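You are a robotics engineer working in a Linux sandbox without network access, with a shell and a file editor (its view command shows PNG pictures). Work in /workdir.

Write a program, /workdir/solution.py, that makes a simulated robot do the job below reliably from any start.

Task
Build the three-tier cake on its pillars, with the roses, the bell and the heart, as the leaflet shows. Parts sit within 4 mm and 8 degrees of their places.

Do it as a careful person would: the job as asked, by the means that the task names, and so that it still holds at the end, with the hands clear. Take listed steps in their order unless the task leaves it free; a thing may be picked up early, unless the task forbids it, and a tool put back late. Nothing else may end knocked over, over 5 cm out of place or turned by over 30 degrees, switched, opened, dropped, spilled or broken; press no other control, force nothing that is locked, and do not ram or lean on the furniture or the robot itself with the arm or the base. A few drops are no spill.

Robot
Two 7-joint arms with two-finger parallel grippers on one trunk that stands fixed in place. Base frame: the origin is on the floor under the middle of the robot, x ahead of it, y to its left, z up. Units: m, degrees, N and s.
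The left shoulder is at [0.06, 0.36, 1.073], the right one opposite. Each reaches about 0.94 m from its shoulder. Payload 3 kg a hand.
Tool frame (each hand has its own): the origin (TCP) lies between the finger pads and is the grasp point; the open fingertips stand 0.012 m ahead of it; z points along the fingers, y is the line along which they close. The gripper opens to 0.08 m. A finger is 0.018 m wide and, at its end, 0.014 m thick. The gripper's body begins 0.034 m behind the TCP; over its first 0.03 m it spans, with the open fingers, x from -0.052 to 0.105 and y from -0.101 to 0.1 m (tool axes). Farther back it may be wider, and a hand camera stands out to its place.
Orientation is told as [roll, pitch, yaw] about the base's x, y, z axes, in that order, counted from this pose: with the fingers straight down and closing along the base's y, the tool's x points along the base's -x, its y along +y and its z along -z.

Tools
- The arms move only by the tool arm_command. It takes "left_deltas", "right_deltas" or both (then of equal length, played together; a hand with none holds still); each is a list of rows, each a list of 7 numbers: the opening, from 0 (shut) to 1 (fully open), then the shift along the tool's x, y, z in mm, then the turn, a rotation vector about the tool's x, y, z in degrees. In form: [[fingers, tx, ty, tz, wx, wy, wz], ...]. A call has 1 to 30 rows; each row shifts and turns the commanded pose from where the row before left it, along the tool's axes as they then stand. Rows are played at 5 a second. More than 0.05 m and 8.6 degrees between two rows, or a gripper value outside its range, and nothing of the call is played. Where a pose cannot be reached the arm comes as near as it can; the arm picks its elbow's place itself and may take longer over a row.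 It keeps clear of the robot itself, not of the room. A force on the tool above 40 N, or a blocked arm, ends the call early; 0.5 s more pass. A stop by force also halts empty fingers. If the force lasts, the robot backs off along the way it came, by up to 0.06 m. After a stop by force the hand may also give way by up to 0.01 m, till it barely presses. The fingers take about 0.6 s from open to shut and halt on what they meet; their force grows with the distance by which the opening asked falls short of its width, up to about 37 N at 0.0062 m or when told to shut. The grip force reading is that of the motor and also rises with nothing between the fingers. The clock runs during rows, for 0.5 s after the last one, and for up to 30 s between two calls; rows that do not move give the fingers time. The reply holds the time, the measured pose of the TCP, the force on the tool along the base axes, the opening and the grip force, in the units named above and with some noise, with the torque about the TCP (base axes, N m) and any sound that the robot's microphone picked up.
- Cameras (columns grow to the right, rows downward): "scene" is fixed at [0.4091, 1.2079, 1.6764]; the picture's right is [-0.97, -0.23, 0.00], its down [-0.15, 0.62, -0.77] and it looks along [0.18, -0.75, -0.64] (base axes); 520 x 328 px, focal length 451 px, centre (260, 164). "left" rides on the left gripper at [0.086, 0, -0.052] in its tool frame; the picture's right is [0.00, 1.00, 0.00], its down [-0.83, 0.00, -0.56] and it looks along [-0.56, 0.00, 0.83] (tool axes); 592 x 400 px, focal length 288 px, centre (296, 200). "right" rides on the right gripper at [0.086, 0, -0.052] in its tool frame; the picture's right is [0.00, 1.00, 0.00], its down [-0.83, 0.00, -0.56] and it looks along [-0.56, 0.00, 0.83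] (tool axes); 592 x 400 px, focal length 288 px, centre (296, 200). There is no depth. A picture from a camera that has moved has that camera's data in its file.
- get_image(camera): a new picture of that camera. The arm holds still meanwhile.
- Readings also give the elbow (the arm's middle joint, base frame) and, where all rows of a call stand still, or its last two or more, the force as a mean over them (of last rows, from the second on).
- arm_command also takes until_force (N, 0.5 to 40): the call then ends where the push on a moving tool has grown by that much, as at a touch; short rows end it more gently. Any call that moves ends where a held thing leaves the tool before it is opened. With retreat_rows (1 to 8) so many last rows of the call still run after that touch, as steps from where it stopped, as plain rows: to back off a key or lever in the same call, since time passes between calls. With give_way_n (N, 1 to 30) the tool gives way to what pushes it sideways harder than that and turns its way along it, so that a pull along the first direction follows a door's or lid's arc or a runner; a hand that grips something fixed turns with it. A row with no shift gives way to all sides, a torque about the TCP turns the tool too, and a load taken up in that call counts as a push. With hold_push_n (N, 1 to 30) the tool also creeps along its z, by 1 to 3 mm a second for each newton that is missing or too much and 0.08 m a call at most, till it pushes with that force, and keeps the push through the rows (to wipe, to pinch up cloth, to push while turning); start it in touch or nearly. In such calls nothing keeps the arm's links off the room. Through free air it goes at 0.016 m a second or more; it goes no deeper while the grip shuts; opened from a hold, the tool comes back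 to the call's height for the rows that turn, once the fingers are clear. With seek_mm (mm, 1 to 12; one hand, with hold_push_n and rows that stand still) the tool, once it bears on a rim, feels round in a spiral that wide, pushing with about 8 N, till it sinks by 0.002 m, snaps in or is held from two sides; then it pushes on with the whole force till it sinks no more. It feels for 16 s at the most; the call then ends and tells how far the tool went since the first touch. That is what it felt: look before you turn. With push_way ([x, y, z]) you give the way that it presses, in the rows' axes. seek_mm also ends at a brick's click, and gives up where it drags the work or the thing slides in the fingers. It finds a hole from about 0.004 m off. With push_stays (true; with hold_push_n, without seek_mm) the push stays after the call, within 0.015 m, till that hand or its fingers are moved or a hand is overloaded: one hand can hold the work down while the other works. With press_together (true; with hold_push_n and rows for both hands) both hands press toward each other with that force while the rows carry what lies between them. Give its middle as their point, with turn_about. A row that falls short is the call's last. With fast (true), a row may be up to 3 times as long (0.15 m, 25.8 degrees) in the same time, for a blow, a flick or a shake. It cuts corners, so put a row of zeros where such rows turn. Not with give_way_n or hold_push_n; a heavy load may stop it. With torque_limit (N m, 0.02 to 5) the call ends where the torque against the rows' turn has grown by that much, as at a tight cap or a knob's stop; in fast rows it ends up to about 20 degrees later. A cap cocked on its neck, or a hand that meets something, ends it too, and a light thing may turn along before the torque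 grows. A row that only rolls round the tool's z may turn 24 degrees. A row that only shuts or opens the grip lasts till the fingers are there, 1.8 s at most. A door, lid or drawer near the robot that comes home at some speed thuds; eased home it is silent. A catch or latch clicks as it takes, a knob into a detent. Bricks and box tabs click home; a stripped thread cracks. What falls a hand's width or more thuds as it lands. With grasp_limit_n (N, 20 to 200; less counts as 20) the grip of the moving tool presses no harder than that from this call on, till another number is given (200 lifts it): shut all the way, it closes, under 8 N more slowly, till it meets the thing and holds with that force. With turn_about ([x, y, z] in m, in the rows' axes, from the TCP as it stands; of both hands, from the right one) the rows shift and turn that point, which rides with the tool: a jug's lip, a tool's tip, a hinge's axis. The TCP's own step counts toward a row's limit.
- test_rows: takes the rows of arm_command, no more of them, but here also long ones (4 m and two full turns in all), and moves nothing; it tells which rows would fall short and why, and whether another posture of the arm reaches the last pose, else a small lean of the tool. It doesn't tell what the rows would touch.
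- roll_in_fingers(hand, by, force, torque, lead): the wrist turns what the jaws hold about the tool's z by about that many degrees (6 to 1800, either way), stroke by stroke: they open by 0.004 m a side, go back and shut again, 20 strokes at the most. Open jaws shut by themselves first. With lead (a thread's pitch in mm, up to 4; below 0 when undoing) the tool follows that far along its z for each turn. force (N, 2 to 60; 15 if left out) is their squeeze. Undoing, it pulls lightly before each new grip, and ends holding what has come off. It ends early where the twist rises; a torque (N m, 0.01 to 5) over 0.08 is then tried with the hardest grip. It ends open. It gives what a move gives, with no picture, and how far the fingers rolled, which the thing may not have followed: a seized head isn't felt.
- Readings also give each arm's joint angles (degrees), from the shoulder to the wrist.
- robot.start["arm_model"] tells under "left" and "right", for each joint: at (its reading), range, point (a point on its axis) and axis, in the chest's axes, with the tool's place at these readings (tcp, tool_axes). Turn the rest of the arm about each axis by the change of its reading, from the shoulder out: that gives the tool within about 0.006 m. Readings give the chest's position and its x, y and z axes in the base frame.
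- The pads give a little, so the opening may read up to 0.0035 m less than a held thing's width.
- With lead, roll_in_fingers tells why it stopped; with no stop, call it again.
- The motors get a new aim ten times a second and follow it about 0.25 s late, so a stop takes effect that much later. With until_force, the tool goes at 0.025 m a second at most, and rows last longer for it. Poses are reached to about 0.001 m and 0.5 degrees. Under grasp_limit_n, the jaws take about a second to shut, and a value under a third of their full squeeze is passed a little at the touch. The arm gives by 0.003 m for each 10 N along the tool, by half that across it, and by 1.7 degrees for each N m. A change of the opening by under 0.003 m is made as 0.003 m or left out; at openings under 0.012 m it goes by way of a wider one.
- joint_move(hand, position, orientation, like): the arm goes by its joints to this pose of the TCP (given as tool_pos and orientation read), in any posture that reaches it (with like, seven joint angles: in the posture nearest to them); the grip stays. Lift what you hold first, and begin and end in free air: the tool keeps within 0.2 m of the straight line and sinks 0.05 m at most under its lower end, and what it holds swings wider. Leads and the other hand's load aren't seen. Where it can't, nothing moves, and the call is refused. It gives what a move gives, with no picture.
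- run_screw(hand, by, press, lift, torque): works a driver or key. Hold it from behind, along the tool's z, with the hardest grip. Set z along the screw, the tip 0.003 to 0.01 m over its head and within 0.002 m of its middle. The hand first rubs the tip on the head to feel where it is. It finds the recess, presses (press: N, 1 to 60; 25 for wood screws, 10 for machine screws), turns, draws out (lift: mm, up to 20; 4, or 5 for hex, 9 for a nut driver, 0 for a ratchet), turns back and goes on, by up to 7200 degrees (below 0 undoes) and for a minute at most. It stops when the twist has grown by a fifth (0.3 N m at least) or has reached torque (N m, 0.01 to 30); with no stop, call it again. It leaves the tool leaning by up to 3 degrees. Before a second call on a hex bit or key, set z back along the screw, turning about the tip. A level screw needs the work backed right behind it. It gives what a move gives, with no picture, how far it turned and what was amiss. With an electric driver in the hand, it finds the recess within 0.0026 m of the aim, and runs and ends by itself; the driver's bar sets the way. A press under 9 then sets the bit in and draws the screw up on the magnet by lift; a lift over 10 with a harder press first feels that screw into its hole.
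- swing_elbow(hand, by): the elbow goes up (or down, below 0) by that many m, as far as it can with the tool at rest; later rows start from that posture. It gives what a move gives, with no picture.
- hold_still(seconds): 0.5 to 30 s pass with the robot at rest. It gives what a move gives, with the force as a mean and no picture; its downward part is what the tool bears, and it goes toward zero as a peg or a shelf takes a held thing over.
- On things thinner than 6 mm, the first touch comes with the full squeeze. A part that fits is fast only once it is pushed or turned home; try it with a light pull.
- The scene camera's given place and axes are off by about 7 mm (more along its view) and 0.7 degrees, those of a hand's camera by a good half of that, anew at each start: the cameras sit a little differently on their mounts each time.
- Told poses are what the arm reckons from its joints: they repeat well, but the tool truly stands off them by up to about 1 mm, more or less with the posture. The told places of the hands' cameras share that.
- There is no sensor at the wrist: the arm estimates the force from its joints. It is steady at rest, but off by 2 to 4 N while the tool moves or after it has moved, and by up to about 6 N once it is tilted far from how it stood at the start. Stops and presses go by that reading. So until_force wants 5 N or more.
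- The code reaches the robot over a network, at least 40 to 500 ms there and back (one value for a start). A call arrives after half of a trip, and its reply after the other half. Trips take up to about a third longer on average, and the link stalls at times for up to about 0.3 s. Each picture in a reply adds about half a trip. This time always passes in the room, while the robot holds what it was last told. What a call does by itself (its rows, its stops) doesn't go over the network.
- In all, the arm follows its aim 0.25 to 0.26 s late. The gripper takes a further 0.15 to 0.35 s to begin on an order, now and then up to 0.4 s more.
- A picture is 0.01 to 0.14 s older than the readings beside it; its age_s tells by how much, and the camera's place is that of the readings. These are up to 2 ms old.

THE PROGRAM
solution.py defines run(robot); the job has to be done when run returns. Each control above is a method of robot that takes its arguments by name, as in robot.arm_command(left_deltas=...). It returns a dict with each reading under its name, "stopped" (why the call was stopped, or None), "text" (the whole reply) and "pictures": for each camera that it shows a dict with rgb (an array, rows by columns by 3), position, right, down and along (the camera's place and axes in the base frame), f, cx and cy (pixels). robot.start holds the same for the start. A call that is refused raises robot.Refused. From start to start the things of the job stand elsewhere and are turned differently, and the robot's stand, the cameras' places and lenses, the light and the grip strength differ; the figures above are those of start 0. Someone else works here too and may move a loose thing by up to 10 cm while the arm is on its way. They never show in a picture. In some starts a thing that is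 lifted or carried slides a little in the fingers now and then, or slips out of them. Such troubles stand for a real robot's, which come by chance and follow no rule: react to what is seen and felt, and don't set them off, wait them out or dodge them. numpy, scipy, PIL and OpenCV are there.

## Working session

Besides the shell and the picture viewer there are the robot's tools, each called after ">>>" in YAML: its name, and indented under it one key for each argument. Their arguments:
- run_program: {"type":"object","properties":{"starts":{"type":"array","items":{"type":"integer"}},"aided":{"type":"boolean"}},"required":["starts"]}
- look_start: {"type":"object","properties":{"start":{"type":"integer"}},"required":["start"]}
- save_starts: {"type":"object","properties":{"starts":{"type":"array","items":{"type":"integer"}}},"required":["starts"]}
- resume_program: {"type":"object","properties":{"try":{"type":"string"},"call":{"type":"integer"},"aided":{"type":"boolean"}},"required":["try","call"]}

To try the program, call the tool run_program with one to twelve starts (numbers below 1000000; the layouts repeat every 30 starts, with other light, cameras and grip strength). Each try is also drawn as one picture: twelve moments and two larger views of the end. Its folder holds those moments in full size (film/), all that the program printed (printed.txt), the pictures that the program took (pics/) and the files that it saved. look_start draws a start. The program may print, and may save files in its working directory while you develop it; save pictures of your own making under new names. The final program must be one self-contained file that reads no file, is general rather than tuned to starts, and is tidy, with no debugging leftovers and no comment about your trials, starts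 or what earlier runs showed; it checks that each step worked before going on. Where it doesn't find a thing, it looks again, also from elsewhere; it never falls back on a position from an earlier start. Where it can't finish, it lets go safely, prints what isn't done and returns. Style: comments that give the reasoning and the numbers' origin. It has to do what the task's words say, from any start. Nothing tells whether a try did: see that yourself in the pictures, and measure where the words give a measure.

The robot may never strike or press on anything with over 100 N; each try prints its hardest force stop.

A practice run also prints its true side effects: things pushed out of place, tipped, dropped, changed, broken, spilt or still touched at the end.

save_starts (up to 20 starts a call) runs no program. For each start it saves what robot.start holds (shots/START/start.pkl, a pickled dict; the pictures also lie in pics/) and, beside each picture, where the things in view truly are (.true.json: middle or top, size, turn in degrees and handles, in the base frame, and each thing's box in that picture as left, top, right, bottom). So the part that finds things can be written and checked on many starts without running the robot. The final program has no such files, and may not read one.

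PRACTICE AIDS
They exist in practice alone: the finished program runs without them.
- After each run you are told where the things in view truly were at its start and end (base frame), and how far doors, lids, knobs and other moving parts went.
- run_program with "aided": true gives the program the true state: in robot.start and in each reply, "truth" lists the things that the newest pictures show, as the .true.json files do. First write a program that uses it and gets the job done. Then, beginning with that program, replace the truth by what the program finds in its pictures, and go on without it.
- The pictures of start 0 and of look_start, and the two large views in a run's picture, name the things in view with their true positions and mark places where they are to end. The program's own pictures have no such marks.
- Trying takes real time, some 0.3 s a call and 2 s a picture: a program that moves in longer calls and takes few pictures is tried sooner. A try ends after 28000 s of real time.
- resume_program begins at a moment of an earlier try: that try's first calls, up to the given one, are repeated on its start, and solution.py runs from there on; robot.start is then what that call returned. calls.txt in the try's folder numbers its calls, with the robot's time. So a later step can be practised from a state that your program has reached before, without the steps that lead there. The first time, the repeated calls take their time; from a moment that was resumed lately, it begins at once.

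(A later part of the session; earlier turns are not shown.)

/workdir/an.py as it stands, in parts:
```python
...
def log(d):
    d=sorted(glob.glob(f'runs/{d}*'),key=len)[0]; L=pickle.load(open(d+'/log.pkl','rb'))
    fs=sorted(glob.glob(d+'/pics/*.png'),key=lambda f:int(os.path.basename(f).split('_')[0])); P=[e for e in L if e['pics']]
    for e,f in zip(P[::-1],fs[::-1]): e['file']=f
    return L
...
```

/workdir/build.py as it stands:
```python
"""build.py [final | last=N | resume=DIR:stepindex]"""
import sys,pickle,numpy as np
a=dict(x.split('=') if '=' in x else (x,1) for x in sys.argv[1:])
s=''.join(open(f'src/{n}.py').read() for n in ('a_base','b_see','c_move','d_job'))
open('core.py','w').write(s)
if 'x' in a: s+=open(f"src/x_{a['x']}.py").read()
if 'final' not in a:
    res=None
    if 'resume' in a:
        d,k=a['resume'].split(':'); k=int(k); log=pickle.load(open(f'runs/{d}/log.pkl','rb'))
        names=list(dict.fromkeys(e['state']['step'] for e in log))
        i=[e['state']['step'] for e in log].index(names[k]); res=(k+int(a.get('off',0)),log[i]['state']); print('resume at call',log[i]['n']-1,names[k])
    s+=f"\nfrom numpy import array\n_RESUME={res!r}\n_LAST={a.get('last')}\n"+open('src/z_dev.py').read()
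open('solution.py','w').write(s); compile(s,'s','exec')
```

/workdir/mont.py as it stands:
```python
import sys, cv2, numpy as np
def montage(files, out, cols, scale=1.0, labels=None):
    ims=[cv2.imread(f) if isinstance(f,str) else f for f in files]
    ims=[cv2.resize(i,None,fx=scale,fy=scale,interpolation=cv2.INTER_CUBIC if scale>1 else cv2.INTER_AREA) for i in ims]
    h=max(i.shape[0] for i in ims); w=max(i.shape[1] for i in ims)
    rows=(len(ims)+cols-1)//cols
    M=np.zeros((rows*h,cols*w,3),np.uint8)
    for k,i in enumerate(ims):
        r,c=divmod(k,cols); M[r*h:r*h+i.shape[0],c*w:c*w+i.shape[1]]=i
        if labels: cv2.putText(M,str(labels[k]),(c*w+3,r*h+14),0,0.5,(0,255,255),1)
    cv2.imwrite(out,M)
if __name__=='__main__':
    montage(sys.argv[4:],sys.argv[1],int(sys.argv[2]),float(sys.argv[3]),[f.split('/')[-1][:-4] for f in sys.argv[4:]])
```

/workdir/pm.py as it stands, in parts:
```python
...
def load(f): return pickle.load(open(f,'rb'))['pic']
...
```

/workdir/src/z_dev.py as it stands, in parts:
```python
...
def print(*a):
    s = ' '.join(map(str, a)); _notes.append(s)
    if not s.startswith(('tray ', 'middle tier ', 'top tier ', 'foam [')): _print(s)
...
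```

>>> run_program:
  starts: [96,97,98,99,100,101,102,103,104,105,106,107]

```text
start 96: the program ran to its end; ended at 895 s after 512 calls; force stops 0; side effects: none; picture: runs/060_start96/film.png
truly, at the start (base frame, m): bottom cake tier middle [0.717, 0.214, 0.773], turned -99.0 degrees; middle cake tier middle [0.755, 0.588, 0.794], turned -94.0 degrees; top cake tier middle [0.883, 0.479, 0.792], turned -94.0 degrees; large sugar rose middle [0.598, -0.015, 0.766], turned -92.0 degrees; small sugar rose middle [0.655, -0.017, 0.764], turned -92.0 degrees; short pillar middle [0.771, -0.02, 0.78], turned -92.0 degrees; long pillar middle [0.831, -0.022, 0.789], turned -92.0 degrees; large sugar rose middle [0.596, -0.077, 0.766], turned -92.0 degrees; small sugar rose middle [0.653, -0.079, 0.764], turned -92.0 degrees; short pillar middle [0.769, -0.082, 0.78], turned -92.0 degrees; long pillar middle [0.829, -0.084, 0.789], turned -92.0 degrees; large sugar rose middle [0.594, -0.139, 0.766], turned -92.0 degrees; small sugar rose middle [0.651, -0.14, 0.764], turned -92.0 degrees; short pillar middle [0.767, -0.144, 0.78], turned -92.0 degrees; long pillar middle [0.827, -0.146, 0.789], turned -92.0 degrees; large sugar rose middle [0.592, -0.201, 0.766], turned -92.0 degrees
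truly, at the end (base frame, m): bottom cake tier middle [0.717, 0.214, 0.773], turned -99.0 degrees; middle cake tier middle [0.716, 0.215, 0.868], turned -99.0 degrees; top cake tier middle [0.715, 0.215, 0.949], turned -98.0 degrees; large sugar rose middle [0.707, 0.143, 0.806], turned -99.0 degrees; large sugar rose middle [0.646, 0.225, 0.806], turned -100.0 degrees; small sugar rose middle [0.669, 0.222, 0.893], turned -99.0 degrees; heart topper middle [0.714, 0.215, 0.982], turned -99.0 degrees
The cake is built.

start 97: the program ran to its end; ended at 869 s after 509 calls; force stops 0; side effects: none; picture: runs/060_start97/film.png
truly, at the start (base frame, m): bottom cake tier middle [0.727, 0.2, 0.773], turned -99.0 degrees; middle cake tier middle [0.659, 0.594, 0.794], turned -88.0 degrees; top cake tier middle [0.798, 0.5, 0.792], turned -88.0 degrees; large sugar rose middle [0.579, -0.039, 0.766], turned -86.0 degrees; small sugar rose middle [0.636, -0.035, 0.764], turned -86.0 degrees; short pillar middle [0.752, -0.027, 0.78], turned -86.0 degrees; long pillar middle [0.812, -0.023, 0.789], turned -86.0 degrees; large sugar rose middle [0.583, -0.101, 0.766], turned -86.0 degrees; small sugar rose middle [0.64, -0.097, 0.764], turned -86.0 degrees; short pillar middle [0.756, -0.089, 0.78], turned -86.0 degrees; long pillar middle [0.816, -0.085, 0.789], turned -86.0 degrees; large sugar rose middle [0.587, -0.163, 0.766], turned -86.0 degrees; small sugar rose middle [0.645, -0.159, 0.764], turned -86.0 degrees; short pillar middle [0.76, -0.151, 0.78], turned -86.0 degrees; long pillar middle [0.82, -0.147, 0.789], turned -86.0 degrees; large sugar rose middle [0.592, -0.225, 0.766], turned -86.0 degrees
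truly, at the end (base frame, m): bottom cake tier middle [0.727, 0.2, 0.773], turned -99.0 degrees; middle cake tier middle [0.728, 0.2, 0.868], turned -98.0 degrees; top cake tier middle [0.729, 0.2, 0.949], turned -97.0 degrees; large sugar rose middle [0.739, 0.271, 0.806], turned -98.0 degrees; small sugar rose middle [0.734, 0.247, 0.893], turned -98.0 degrees; short pillar middle [0.708, 0.226, 0.895], turned -101.0 degrees; long pillar middle [0.697, 0.241, 0.802], turned -100.0 degrees; large sugar rose middle [0.656, 0.212, 0.806], turned -99.0 degrees; small sugar rose middle [0.68, 0.206, 0.893], turned -98.0 degrees; heart topper middle [0.729, 0.2, 0.982], turned -98.0 degrees
The cake is built.

start 98: the program ran to its end; ended at 928 s after 524 calls; force stops 0; side effects: none; picture: runs/060_start98/film.png
truly, at the start (base frame, m): bottom cake tier middle [0.746, 0.221, 0.773], turned -87.0 degrees; middle cake tier middle [0.755, 0.576, 0.794], turned -96.0 degrees; top cake tier middle [0.878, 0.462, 0.792], turned -96.0 degrees; large sugar rose middle [0.593, -0.033, 0.766], turned -91.0 degrees; small sugar rose middle [0.65, -0.033, 0.764], turned -91.0 degrees; short pillar middle [0.766, -0.036, 0.78], turned -91.0 degrees; long pillar middle [0.826, -0.037, 0.789], turned -91.0 degrees; large sugar rose middle [0.591, -0.095, 0.766], turned -91.0 degrees; small sugar rose middle [0.649, -0.095, 0.764], turned -91.0 degrees; short pillar middle [0.765, -0.098, 0.78], turned -91.0 degrees; long pillar middle [0.824, -0.099, 0.789], turned -91.0 degrees; large sugar rose middle [0.59, -0.157, 0.766], turned -91.0 degrees; small sugar rose middle [0.647, -0.157, 0.764], turned -91.0 degrees; short pillar middle [0.763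, -0.16, 0.78], turned -91.0 degrees; long pillar middle [0.823, -0.161, 0.789], turned -91.0 degrees; large sugar rose middle [0.589, -0.219, 0.766], turned -91.0 degrees
truly, at the end (base frame, m): bottom cake tier middle [0.746, 0.221, 0.773], turned -87.0 degrees; middle cake tier middle [0.746, 0.222, 0.868], turned -88.0 degrees; top cake tier middle [0.748, 0.222, 0.949], turned -87.0 degrees; large sugar rose middle [0.742, 0.293, 0.806], turned -87.0 degrees; small sugar rose middle [0.744, 0.27, 0.893], turned -87.0 degrees; short pillar middle [0.722, 0.244, 0.895], turned -88.0 degrees; long pillar middle [0.709, 0.255, 0.802], turned -87.0 degrees; large sugar rose middle [0.674, 0.217, 0.806], turned -85.0 degrees; small sugar rose middle [0.699, 0.22, 0.893], turned -88.0 degrees; short pillar middle [0.769, 0.247, 0.895], turned -88.0 degrees; heart topper middle [0.748, 0.222, 0.982], turned -87.0 degrees
The cake is built.

start 99: the program ran to its end; ended at 868 s after 539 calls; force stops 2, the hardest at 40 N; side effects: none; picture: runs/060_start99/film.png
truly, at the start (base frame, m): bottom cake tier middle [0.746, 0.209, 0.773], turned -89.0 degrees; middle cake tier middle [0.787, 0.554, 0.794], turned -80.0 degrees; top cake tier middle [0.937, 0.479, 0.792], turned -80.0 degrees; large sugar rose middle [0.602, -0.035, 0.766], turned -93.0 degrees; small sugar rose middle [0.659, -0.037, 0.764], turned -93.0 degrees; short pillar middle [0.775, -0.043, 0.78], turned -93.0 degrees; long pillar middle [0.835, -0.046, 0.789], turned -93.0 degrees; large sugar rose middle [0.599, -0.097, 0.766], turned -93.0 degrees; small sugar rose middle [0.656, -0.099, 0.764], turned -93.0 degrees; short pillar middle [0.772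, -0.105, 0.78], turned -93.0 degrees; long pillar middle [0.832, -0.108, 0.789], turned -93.0 degrees; large sugar rose middle [0.595, -0.159, 0.766], turned -93.0 degrees; small sugar rose middle [0.653, -0.161, 0.764], turned -93.0 degrees; short pillar middle [0.769, -0.167, 0.78], turned -93.0 degrees; long pillar middle [0.829, -0.17, 0.789], turned -93.0 degrees; large sugar rose middle [0.593, -0.221, 0.766], turned -93.0 degrees
truly, at the end (base frame, m): bottom cake tier middle [0.746, 0.209, 0.773], turned -89.0 degrees; middle cake tier middle [0.745, 0.207, 0.868], turned -89.0 degrees; top cake tier middle [0.747, 0.208, 0.949], turned -88.0 degrees; large sugar rose middle [0.747, 0.137, 0.806], turned -89.0 degrees; small sugar rose middle [0.746, 0.159, 0.893], turned -91.0 degrees; short pillar middle [0.723, 0.184, 0.895], turned -92.0 degrees; large sugar rose middle [0.674, 0.208, 0.806], turned -88.0 degrees; small sugar rose middle [0.698, 0.206, 0.893], turned -92.0 degrees; long pillar middle [0.71, 0.172, 0.802], turned -86.0 degrees; heart topper middle [0.747, 0.208, 0.982], turned -90.0 degrees
The long pillar has missed its hole and is aimed again.
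The long pillar has missed its hole and is aimed again.
The long pillar has missed its hole and is aimed again.
The cake is built.

start 100: the program ran to its end; ended at 883 s after 523 calls; force stops 0; side effects: none; picture: runs/060_start100/film.png
truly, at the start (base frame, m): bottom cake tier middle [0.734, 0.204, 0.773], turned -77.0 degrees; middle cake tier middle [0.672, 0.56, 0.794], turned -93.0 degrees; top cake tier middle [0.802, 0.453, 0.792], turned -93.0 degrees; large sugar rose middle [0.62, -0.045, 0.766], turned -90.0 degrees; small sugar rose middle [0.677, -0.045, 0.764], turned -90.0 degrees; short pillar middle [0.793, -0.045, 0.78], turned -90.0 degrees; long pillar middle [0.853, -0.046, 0.789], turned -90.0 degrees; large sugar rose middle [0.619, -0.107, 0.766], turned -90.0 degrees; small sugar rose middle [0.676, -0.107, 0.764], turned -90.0 degrees; short pillar middle [0.792, -0.107, 0.78], turned -90.0 degrees; long pillar middle [0.852, -0.108, 0.789], turned -90.0 degrees; large sugar rose middle [0.619, -0.169, 0.766], turned -90.0 degrees; small sugar rose middle [0.676, -0.169, 0.764], turned -90.0 degrees; short pillar middle [0.792, -0.169, 0.78], turned -90.0 degrees; long pillar middle [0.852, -0.17, 0.789], turned -90.0 degrees; large sugar rose middle [0.618, -0.231, 0.766], turned -90.0 degrees
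truly, at the end (base frame, m): bottom cake tier middle [0.734, 0.204, 0.773], turned -77.0 degrees; middle cake tier middle [0.733, 0.204, 0.868], turned -77.0 degrees; top cake tier middle [0.732, 0.205, 0.949], turned -76.0 degrees; large sugar rose middle [0.718, 0.274, 0.806], turned -78.0 degrees; large sugar rose middle [0.749, 0.133, 0.806], turned -78.0 degrees; large sugar rose middle [0.664, 0.189, 0.806], turned -78.0 degrees; small sugar rose middle [0.688, 0.193, 0.893], turned -78.0 degrees; heart topper middle [0.733, 0.204, 0.982], turned -79.0 degrees
The cake is built.

start 101: the program ran to its end; ended at 892 s after 513 calls; force stops 0; side effects: none; picture: runs/060_start101/film.png
truly, at the start (base frame, m): bottom cake tier middle [0.736, 0.226, 0.773], turned -85.0 degrees; middle cake tier middle [0.701, 0.575, 0.794], turned -70.0 degrees; top cake tier middle [0.862, 0.526, 0.792], turned -70.0 degrees; large sugar rose middle [0.585, -0.036, 0.766], turned -89.0 degrees; small sugar rose middle [0.642, -0.034, 0.764], turned -89.0 degrees; short pillar middle [0.758, -0.031, 0.78], turned -89.0 degrees; long pillar middle [0.818, -0.03, 0.789], turned -89.0 degrees; large sugar rose middle [0.587, -0.098, 0.766], turned -89.0 degrees; small sugar rose middle [0.644, -0.096, 0.764], turned -89.0 degrees; short pillar middle [0.76, -0.093, 0.78], turned -89.0 degrees; long pillar middle [0.82, -0.092, 0.789], turned -89.0 degrees; large sugar rose middle [0.588, -0.16, 0.766], turned -89.0 degrees; small sugar rose middle [0.645, -0.158, 0.764], turned -89.0 degrees; short pillar middle [0.761, -0.155, 0.78], turned -89.0 degrees; long pillar middle [0.821, -0.154, 0.789], turned -89.0 degrees; large sugar rose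 middle [0.59, -0.222, 0.766], turned -89.0 degrees
truly, at the end (base frame, m): bottom cake tier middle [0.736, 0.226, 0.773], turned -85.0 degrees; middle cake tier middle [0.735, 0.226, 0.868], turned -85.0 degrees; top cake tier middle [0.734, 0.226, 0.949], turned -85.0 degrees; large sugar rose middle [0.742, 0.154, 0.806], turned -85.0 degrees; small sugar rose middle [0.739, 0.179, 0.893], turned -85.0 degrees; large sugar rose middle [0.664, 0.219, 0.806], turned -85.0 degrees; small sugar rose middle [0.687, 0.222, 0.893], turned -84.0 degrees; heart topper middle [0.734, 0.226, 0.982], turned -84.0 degrees
The cake is built.

start 102: the program ran to its end; ended at 918 s after 527 calls; force stops 0; side effects: none; picture: runs/060_start102/film.png
truly, at the start (base frame, m): bottom cake tier middle [0.727, 0.225, 0.773], turned -86.0 degrees; middle cake tier middle [0.647, 0.594, 0.794], turned -87.0 degrees; top cake tier middle [0.787, 0.501, 0.792], turned -87.0 degrees; large sugar rose middle [0.606, 0.021, 0.766], turned -89.0 degrees; small sugar rose middle [0.663, 0.022, 0.764], turned -89.0 degrees; short pillar middle [0.779, 0.024, 0.78], turned -89.0 degrees; long pillar middle [0.839, 0.025, 0.789], turned -89.0 degrees; large sugar rose middle [0.607, -0.041, 0.766], turned -89.0 degrees; small sugar rose middle [0.664, -0.04, 0.764], turned -89.0 degrees; short pillar middle [0.78, -0.038, 0.78], turned -89.0 degrees; long pillar middle [0.84, -0.037, 0.789], turned -89.0 degrees; large sugar rose middle [0.608, -0.103, 0.766], turned -89.0 degrees; small sugar rose middle [0.665, -0.102, 0.764], turned -89.0 degrees; short pillar middle [0.781, -0.1, 0.78], turned -89.0 degrees; long pillar middle [0.841, -0.099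, 0.789], turned -89.0 degrees; large sugar rose middle [0.609, -0.165, 0.766], turned -89.0 degrees
truly, at the end (base frame, m): bottom cake tier middle [0.727, 0.225, 0.773], turned -86.0 degrees; middle cake tier middle [0.727, 0.227, 0.868], turned -87.0 degrees; top cake tier middle [0.733, 0.222, 0.949], turned -71.0 degrees; long pillar middle [0.761, 0.264, 0.802], turned -87.0 degrees; large sugar rose middle [0.722, 0.297, 0.806], turned -85.0 degrees; small sugar rose middle [0.724, 0.274, 0.893], turned -88.0 degrees; short pillar middle [0.702, 0.249, 0.895], turned -98.0 degrees; long pillar middle [0.765, 0.191, 0.802], turned -87.0 degrees; large sugar rose middle [0.731, 0.153, 0.806], turned -87.0 degrees; long pillar middle [0.689, 0.26, 0.802], turned -87.0 degrees; large sugar rose middle [0.655, 0.221, 0.806], turned -86.0 degrees; small sugar rose middle [0.679, 0.225, 0.893], turned -86.0 degrees; short pillar middle [0.749, 0.251, 0.895], turned -87.0 degrees; heart topper middle [0.733, 0.222, 0.982], turned -85.0 degrees
The cake is built.

start 103: the program ran to its end; ended at 1032 s after 520 calls; force stops 0; side effects: none; picture: runs/060_start103/film.png
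truly, at the start (base frame, m): bottom cake tier middle [0.719, 0.188, 0.773], turned -96.0 degrees; middle cake tier middle [0.728, 0.597, 0.794], turned -87.0 degrees; top cake tier middle [0.868, 0.503, 0.792], turned -87.0 degrees; large sugar rose middle [0.608, -0.011, 0.766], turned -88.0 degrees; small sugar rose middle [0.665, -0.009, 0.764], turned -88.0 degrees; short pillar middle [0.781, -0.006, 0.78], turned -88.0 degrees; long pillar middle [0.841, -0.004, 0.789], turned -88.0 degrees; large sugar rose middle [0.61, -0.073, 0.766], turned -88.0 degrees; small sugar rose middle [0.667, -0.071, 0.764], turned -88.0 degrees; short pillar middle [0.783, -0.068, 0.78], turned -88.0 degrees; long pillar middle [0.843, -0.066, 0.789], turned -88.0 degrees; large sugar rose middle [0.612, -0.135, 0.766], turned -88.0 degrees; small sugar rose middle [0.669, -0.133, 0.764], turned -88.0 degrees; short pillar middle [0.785, -0.13, 0.78], turned -88.0 degrees; long pillar middle [0.845, -0.128, 0.789], turned -88.0 degrees; large sugar rose middle [0.614, -0.197, 0.766], turned -88.0 degrees
truly, at the end (base frame, m): bottom cake tier middle [0.719, 0.188, 0.773], turned -96.0 degrees; middle cake tier middle [0.719, 0.188, 0.868], turned -95.0 degrees; top cake tier middle [0.718, 0.189, 0.949], turned -94.0 degrees; large sugar rose middle [0.791, 0.181, 0.806], turned -95.0 degrees; long pillar middle [0.752, 0.148, 0.802], turned -96.0 degrees; large sugar rose middle [0.712, 0.117, 0.806], turned -95.0 degrees; small sugar rose middle [0.715, 0.141, 0.893], turned -95.0 degrees; short pillar middle [0.694, 0.167, 0.895], turned -94.0 degrees; large sugar rose middle [0.647, 0.195, 0.806], turned -96.0 degrees; small sugar rose middle [0.672, 0.193,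 0.893], turned -95.0 degrees; heart topper middle [0.718, 0.189, 0.982], turned -95.0 degrees
The cake is built.

start 104: the program ran to its end; ended at 1036 s after 515 calls; force stops 0; side effects: none; picture: runs/060_start104/film.png
truly, at the start (base frame, m): bottom cake tier middle [0.748, 0.233, 0.773], turned -92.0 degrees; middle cake tier middle [0.712, 0.589, 0.794], turned -83.0 degrees; top cake tier middle [0.859, 0.508, 0.792], turned -83.0 degrees; large sugar rose middle [0.615, 0.029, 0.766], turned -91.0 degrees; small sugar rose middle [0.672, 0.029, 0.764], turned -91.0 degrees; short pillar middle [0.788, 0.027, 0.78], turned -91.0 degrees; long pillar middle [0.848, 0.025, 0.789], turned -91.0 degrees; large sugar rose middle [0.614, -0.033, 0.766], turned -91.0 degrees; small sugar rose middle [0.671, -0.033, 0.764], turned -91.0 degrees; short pillar middle [0.787, -0.035, 0.78], turned -91.0 degrees; long pillar middle [0.847, -0.036, 0.789], turned -91.0 degrees; large sugar rose middle [0.612, -0.095, 0.766], turned -91.0 degrees; small sugar rose middle [0.67, -0.095, 0.764], turned -91.0 degrees; short pillar middle [0.786, -0.097, 0.78], turned -91.0 degrees; long pillar middle [0.846, -0.098, 0.789], turned -91.0 degrees; large sugar rose middle [0.611, -0.156, 0.766], turned -91.0 degrees
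truly, at the end (base frame, m): bottom cake tier middle [0.748, 0.233, 0.773], turned -92.0 degrees; middle cake tier middle [0.747, 0.234, 0.868], turned -92.0 degrees; top cake tier middle [0.746, 0.234, 0.949], turned -91.0 degrees; large sugar rose middle [0.746, 0.161, 0.806], turned -92.0 degrees; small sugar rose middle [0.746, 0.186, 0.893], turned -93.0 degrees; short pillar middle [0.722, 0.211, 0.895], turned -92.0 degrees; large sugar rose middle [0.676, 0.235, 0.806], turned -92.0 degrees; small sugar rose middle [0.699, 0.235, 0.893], turned -91.0 degrees; long pillar middle [0.71, 0.198, 0.802], turned -91.0 degrees; heart topper middle [0.745, 0.234, 0.982], turned -91.0 degrees
The short pillar has slipped at the lift and is taken again.
The cake is built.

start 105: the program ran to its end; ended at 861 s after 514 calls; force stops 0; side effects: none; picture: runs/060_start105/film.png
truly, at the start (base frame, m): bottom cake tier middle [0.735, 0.214, 0.773], turned -98.0 degrees; middle cake tier middle [0.724, 0.563, 0.794], turned -94.0 degrees; top cake tier middle [0.852, 0.455, 0.792], turned -94.0 degrees; large sugar rose middle [0.603, -0.049, 0.766], turned -94.0 degrees; small sugar rose middle [0.66, -0.052, 0.764], turned -94.0 degrees; short pillar middle [0.776, -0.06, 0.78], turned -94.0 degrees; long pillar middle [0.836, -0.064, 0.789], turned -94.0 degrees; large sugar rose middle [0.599, -0.11, 0.766], turned -94.0 degrees; small sugar rose middle [0.656, -0.114, 0.764], turned -94.0 degrees; short pillar middle [0.772, -0.122, 0.78], turned -94.0 degrees; long pillar middle [0.831, -0.126, 0.789], turned -94.0 degrees; large sugar rose middle [0.594, -0.172, 0.766], turned -94.0 degrees; small sugar rose middle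 [0.651, -0.176, 0.764], turned -94.0 degrees; short pillar middle [0.767, -0.184, 0.78], turned -94.0 degrees; long pillar middle [0.827, -0.188, 0.789], turned -94.0 degrees; large sugar rose middle [0.59, -0.234, 0.766], turned -94.0 degrees
truly, at the end (base frame, m): bottom cake tier middle [0.735, 0.214, 0.773], turned -98.0 degrees; middle cake tier middle [0.736, 0.214, 0.868], turned -98.0 degrees; top cake tier middle [0.738, 0.215, 0.949], turned -98.0 degrees; large sugar rose middle [0.745, 0.286, 0.806], turned -99.0 degrees; small sugar rose middle [0.742, 0.261, 0.893], turned -99.0 degrees; short pillar middle [0.717, 0.241, 0.895], turned -98.0 degrees; long pillar middle [0.704, 0.255, 0.802], turned -99.0 degrees; large sugar rose middle [0.664, 0.225, 0.806], turned -98.0 degrees; small sugar rose middle [0.689, 0.221, 0.893], turned -97.0 degrees; heart topper middle [0.738, 0.215, 0.982], turned -97.0 degrees
The cake is built.

start 106: the program ran to its end; ended at 842 s after 521 calls; force stops 0; side effects: none; picture: runs/060_start106/film.png
truly, at the start (base frame, m): bottom cake tier middle [0.742, 0.186, 0.773], turned -83.0 degrees; middle cake tier middle [0.685, 0.585, 0.794], turned -80.0 degrees; top cake tier middle [0.836, 0.512, 0.792], turned -80.0 degrees; large sugar rose middle [0.609, -0.046, 0.766], turned -88.0 degrees; small sugar rose middle [0.666, -0.044, 0.764], turned -88.0 degrees; short pillar middle [0.782, -0.041, 0.78], turned -88.0 degrees; long pillar middle [0.842, -0.039, 0.789], turned -88.0 degrees; large sugar rose middle [0.611, -0.108, 0.766], turned -88.0 degrees; small sugar rose middle [0.668, -0.106, 0.764], turned -88.0 degrees; short pillar middle [0.784, -0.103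, 0.78], turned -88.0 degrees; long pillar middle [0.844, -0.101, 0.789], turned -88.0 degrees; large sugar rose middle [0.613, -0.17, 0.766], turned -88.0 degrees; small sugar rose middle [0.67, -0.168, 0.764], turned -88.0 degrees; short pillar middle [0.786, -0.165, 0.78], turned -88.0 degrees; long pillar middle [0.846, -0.163, 0.789], turned -88.0 degrees; large sugar rose middle [0.615, -0.232, 0.766], turned -88.0 degrees
truly, at the end (base frame, m): bottom cake tier middle [0.742, 0.186, 0.773], turned -83.0 degrees; middle cake tier middle [0.744, 0.186, 0.868], turned -82.0 degrees; top cake tier middle [0.744, 0.187, 0.949], turned -81.0 degrees; large sugar rose middle [0.733, 0.258, 0.806], turned -83.0 degrees; small sugar rose middle [0.737, 0.233, 0.893], turned -82.0 degrees; short pillar middle [0.718, 0.206, 0.895], turned -81.0 degrees; large sugar rose middle [0.751, 0.115, 0.806], turned -83.0 degrees; long pillar middle [0.703, 0.217, 0.802], turned -85.0 degrees; large sugar rose middle [0.671, 0.177, 0.806], turned -83.0 degrees; small sugar rose middle [0.697, 0.179, 0.893], turned -82.0 degrees; heart topper middle [0.744, 0.187, 0.982], turned -82.0 degrees
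The cake is built.

start 107: the program ran to its end; ended at 872 s after 525 calls; force stops 0; side effects: none; picture: runs/060_start107/film.png
truly, at the start (base frame, m): bottom cake tier middle [0.715, 0.208, 0.773], turned -105.0 degrees; middle cake tier middle [0.712, 0.59, 0.794], turned -99.0 degrees; top cake tier middle [0.83, 0.471, 0.792], turned -99.0 degrees; large sugar rose middle [0.583, -0.034, 0.766], turned -87.0 degrees; small sugar rose middle [0.64, -0.03, 0.764], turned -87.0 degrees; short pillar middle [0.755, -0.023, 0.78], turned -87.0 degrees; long pillar middle [0.815, -0.02, 0.789], turned -87.0 degrees; large sugar rose middle [0.586, -0.096, 0.766], turned -87.0 degrees; small sugar rose middle [0.643, -0.092, 0.764], turned -87.0 degrees; short pillar middle [0.759, -0.085, 0.78], turned -87.0 degrees; long pillar middle [0.819, -0.081, 0.789], turned -87.0 degrees; large sugar rose middle [0.59, -0.158, 0.766], turned -87.0 degrees; small sugar rose middle [0.647, -0.154, 0.764], turned -87.0 degrees; short pillar middle [0.763, -0.147, 0.78], turned -87.0 degrees; long pillar middle [0.823, -0.143, 0.789], turned -87.0 degrees; large sugar rose middle [0.594, -0.22, 0.766], turned -87.0 degrees
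truly, at the end (base frame, m): bottom cake tier middle [0.715, 0.208, 0.773], turned -105.0 degrees; middle cake tier middle [0.714, 0.208, 0.868], turned -104.0 degrees; top cake tier middle [0.714, 0.209, 0.949], turned -102.0 degrees; large sugar rose middle [0.734, 0.277, 0.806], turned -105.0 degrees; small sugar rose middle [0.726, 0.255, 0.893], turned -105.0 degrees; short pillar middle [0.697, 0.237, 0.895], turned -105.0 degrees; long pillar middle [0.69, 0.253, 0.802], turned -105.0 degrees; large sugar rose middle [0.646, 0.227, 0.806], turned -105.0 degrees; small sugar rose middle [0.668, 0.22, 0.893], turned -105.0 degrees; heart topper middle [0.714, 0.209, 0.982], turned -105.0 degrees
The short pillar has slipped at the lift and is taken again.
The cake is built.
```

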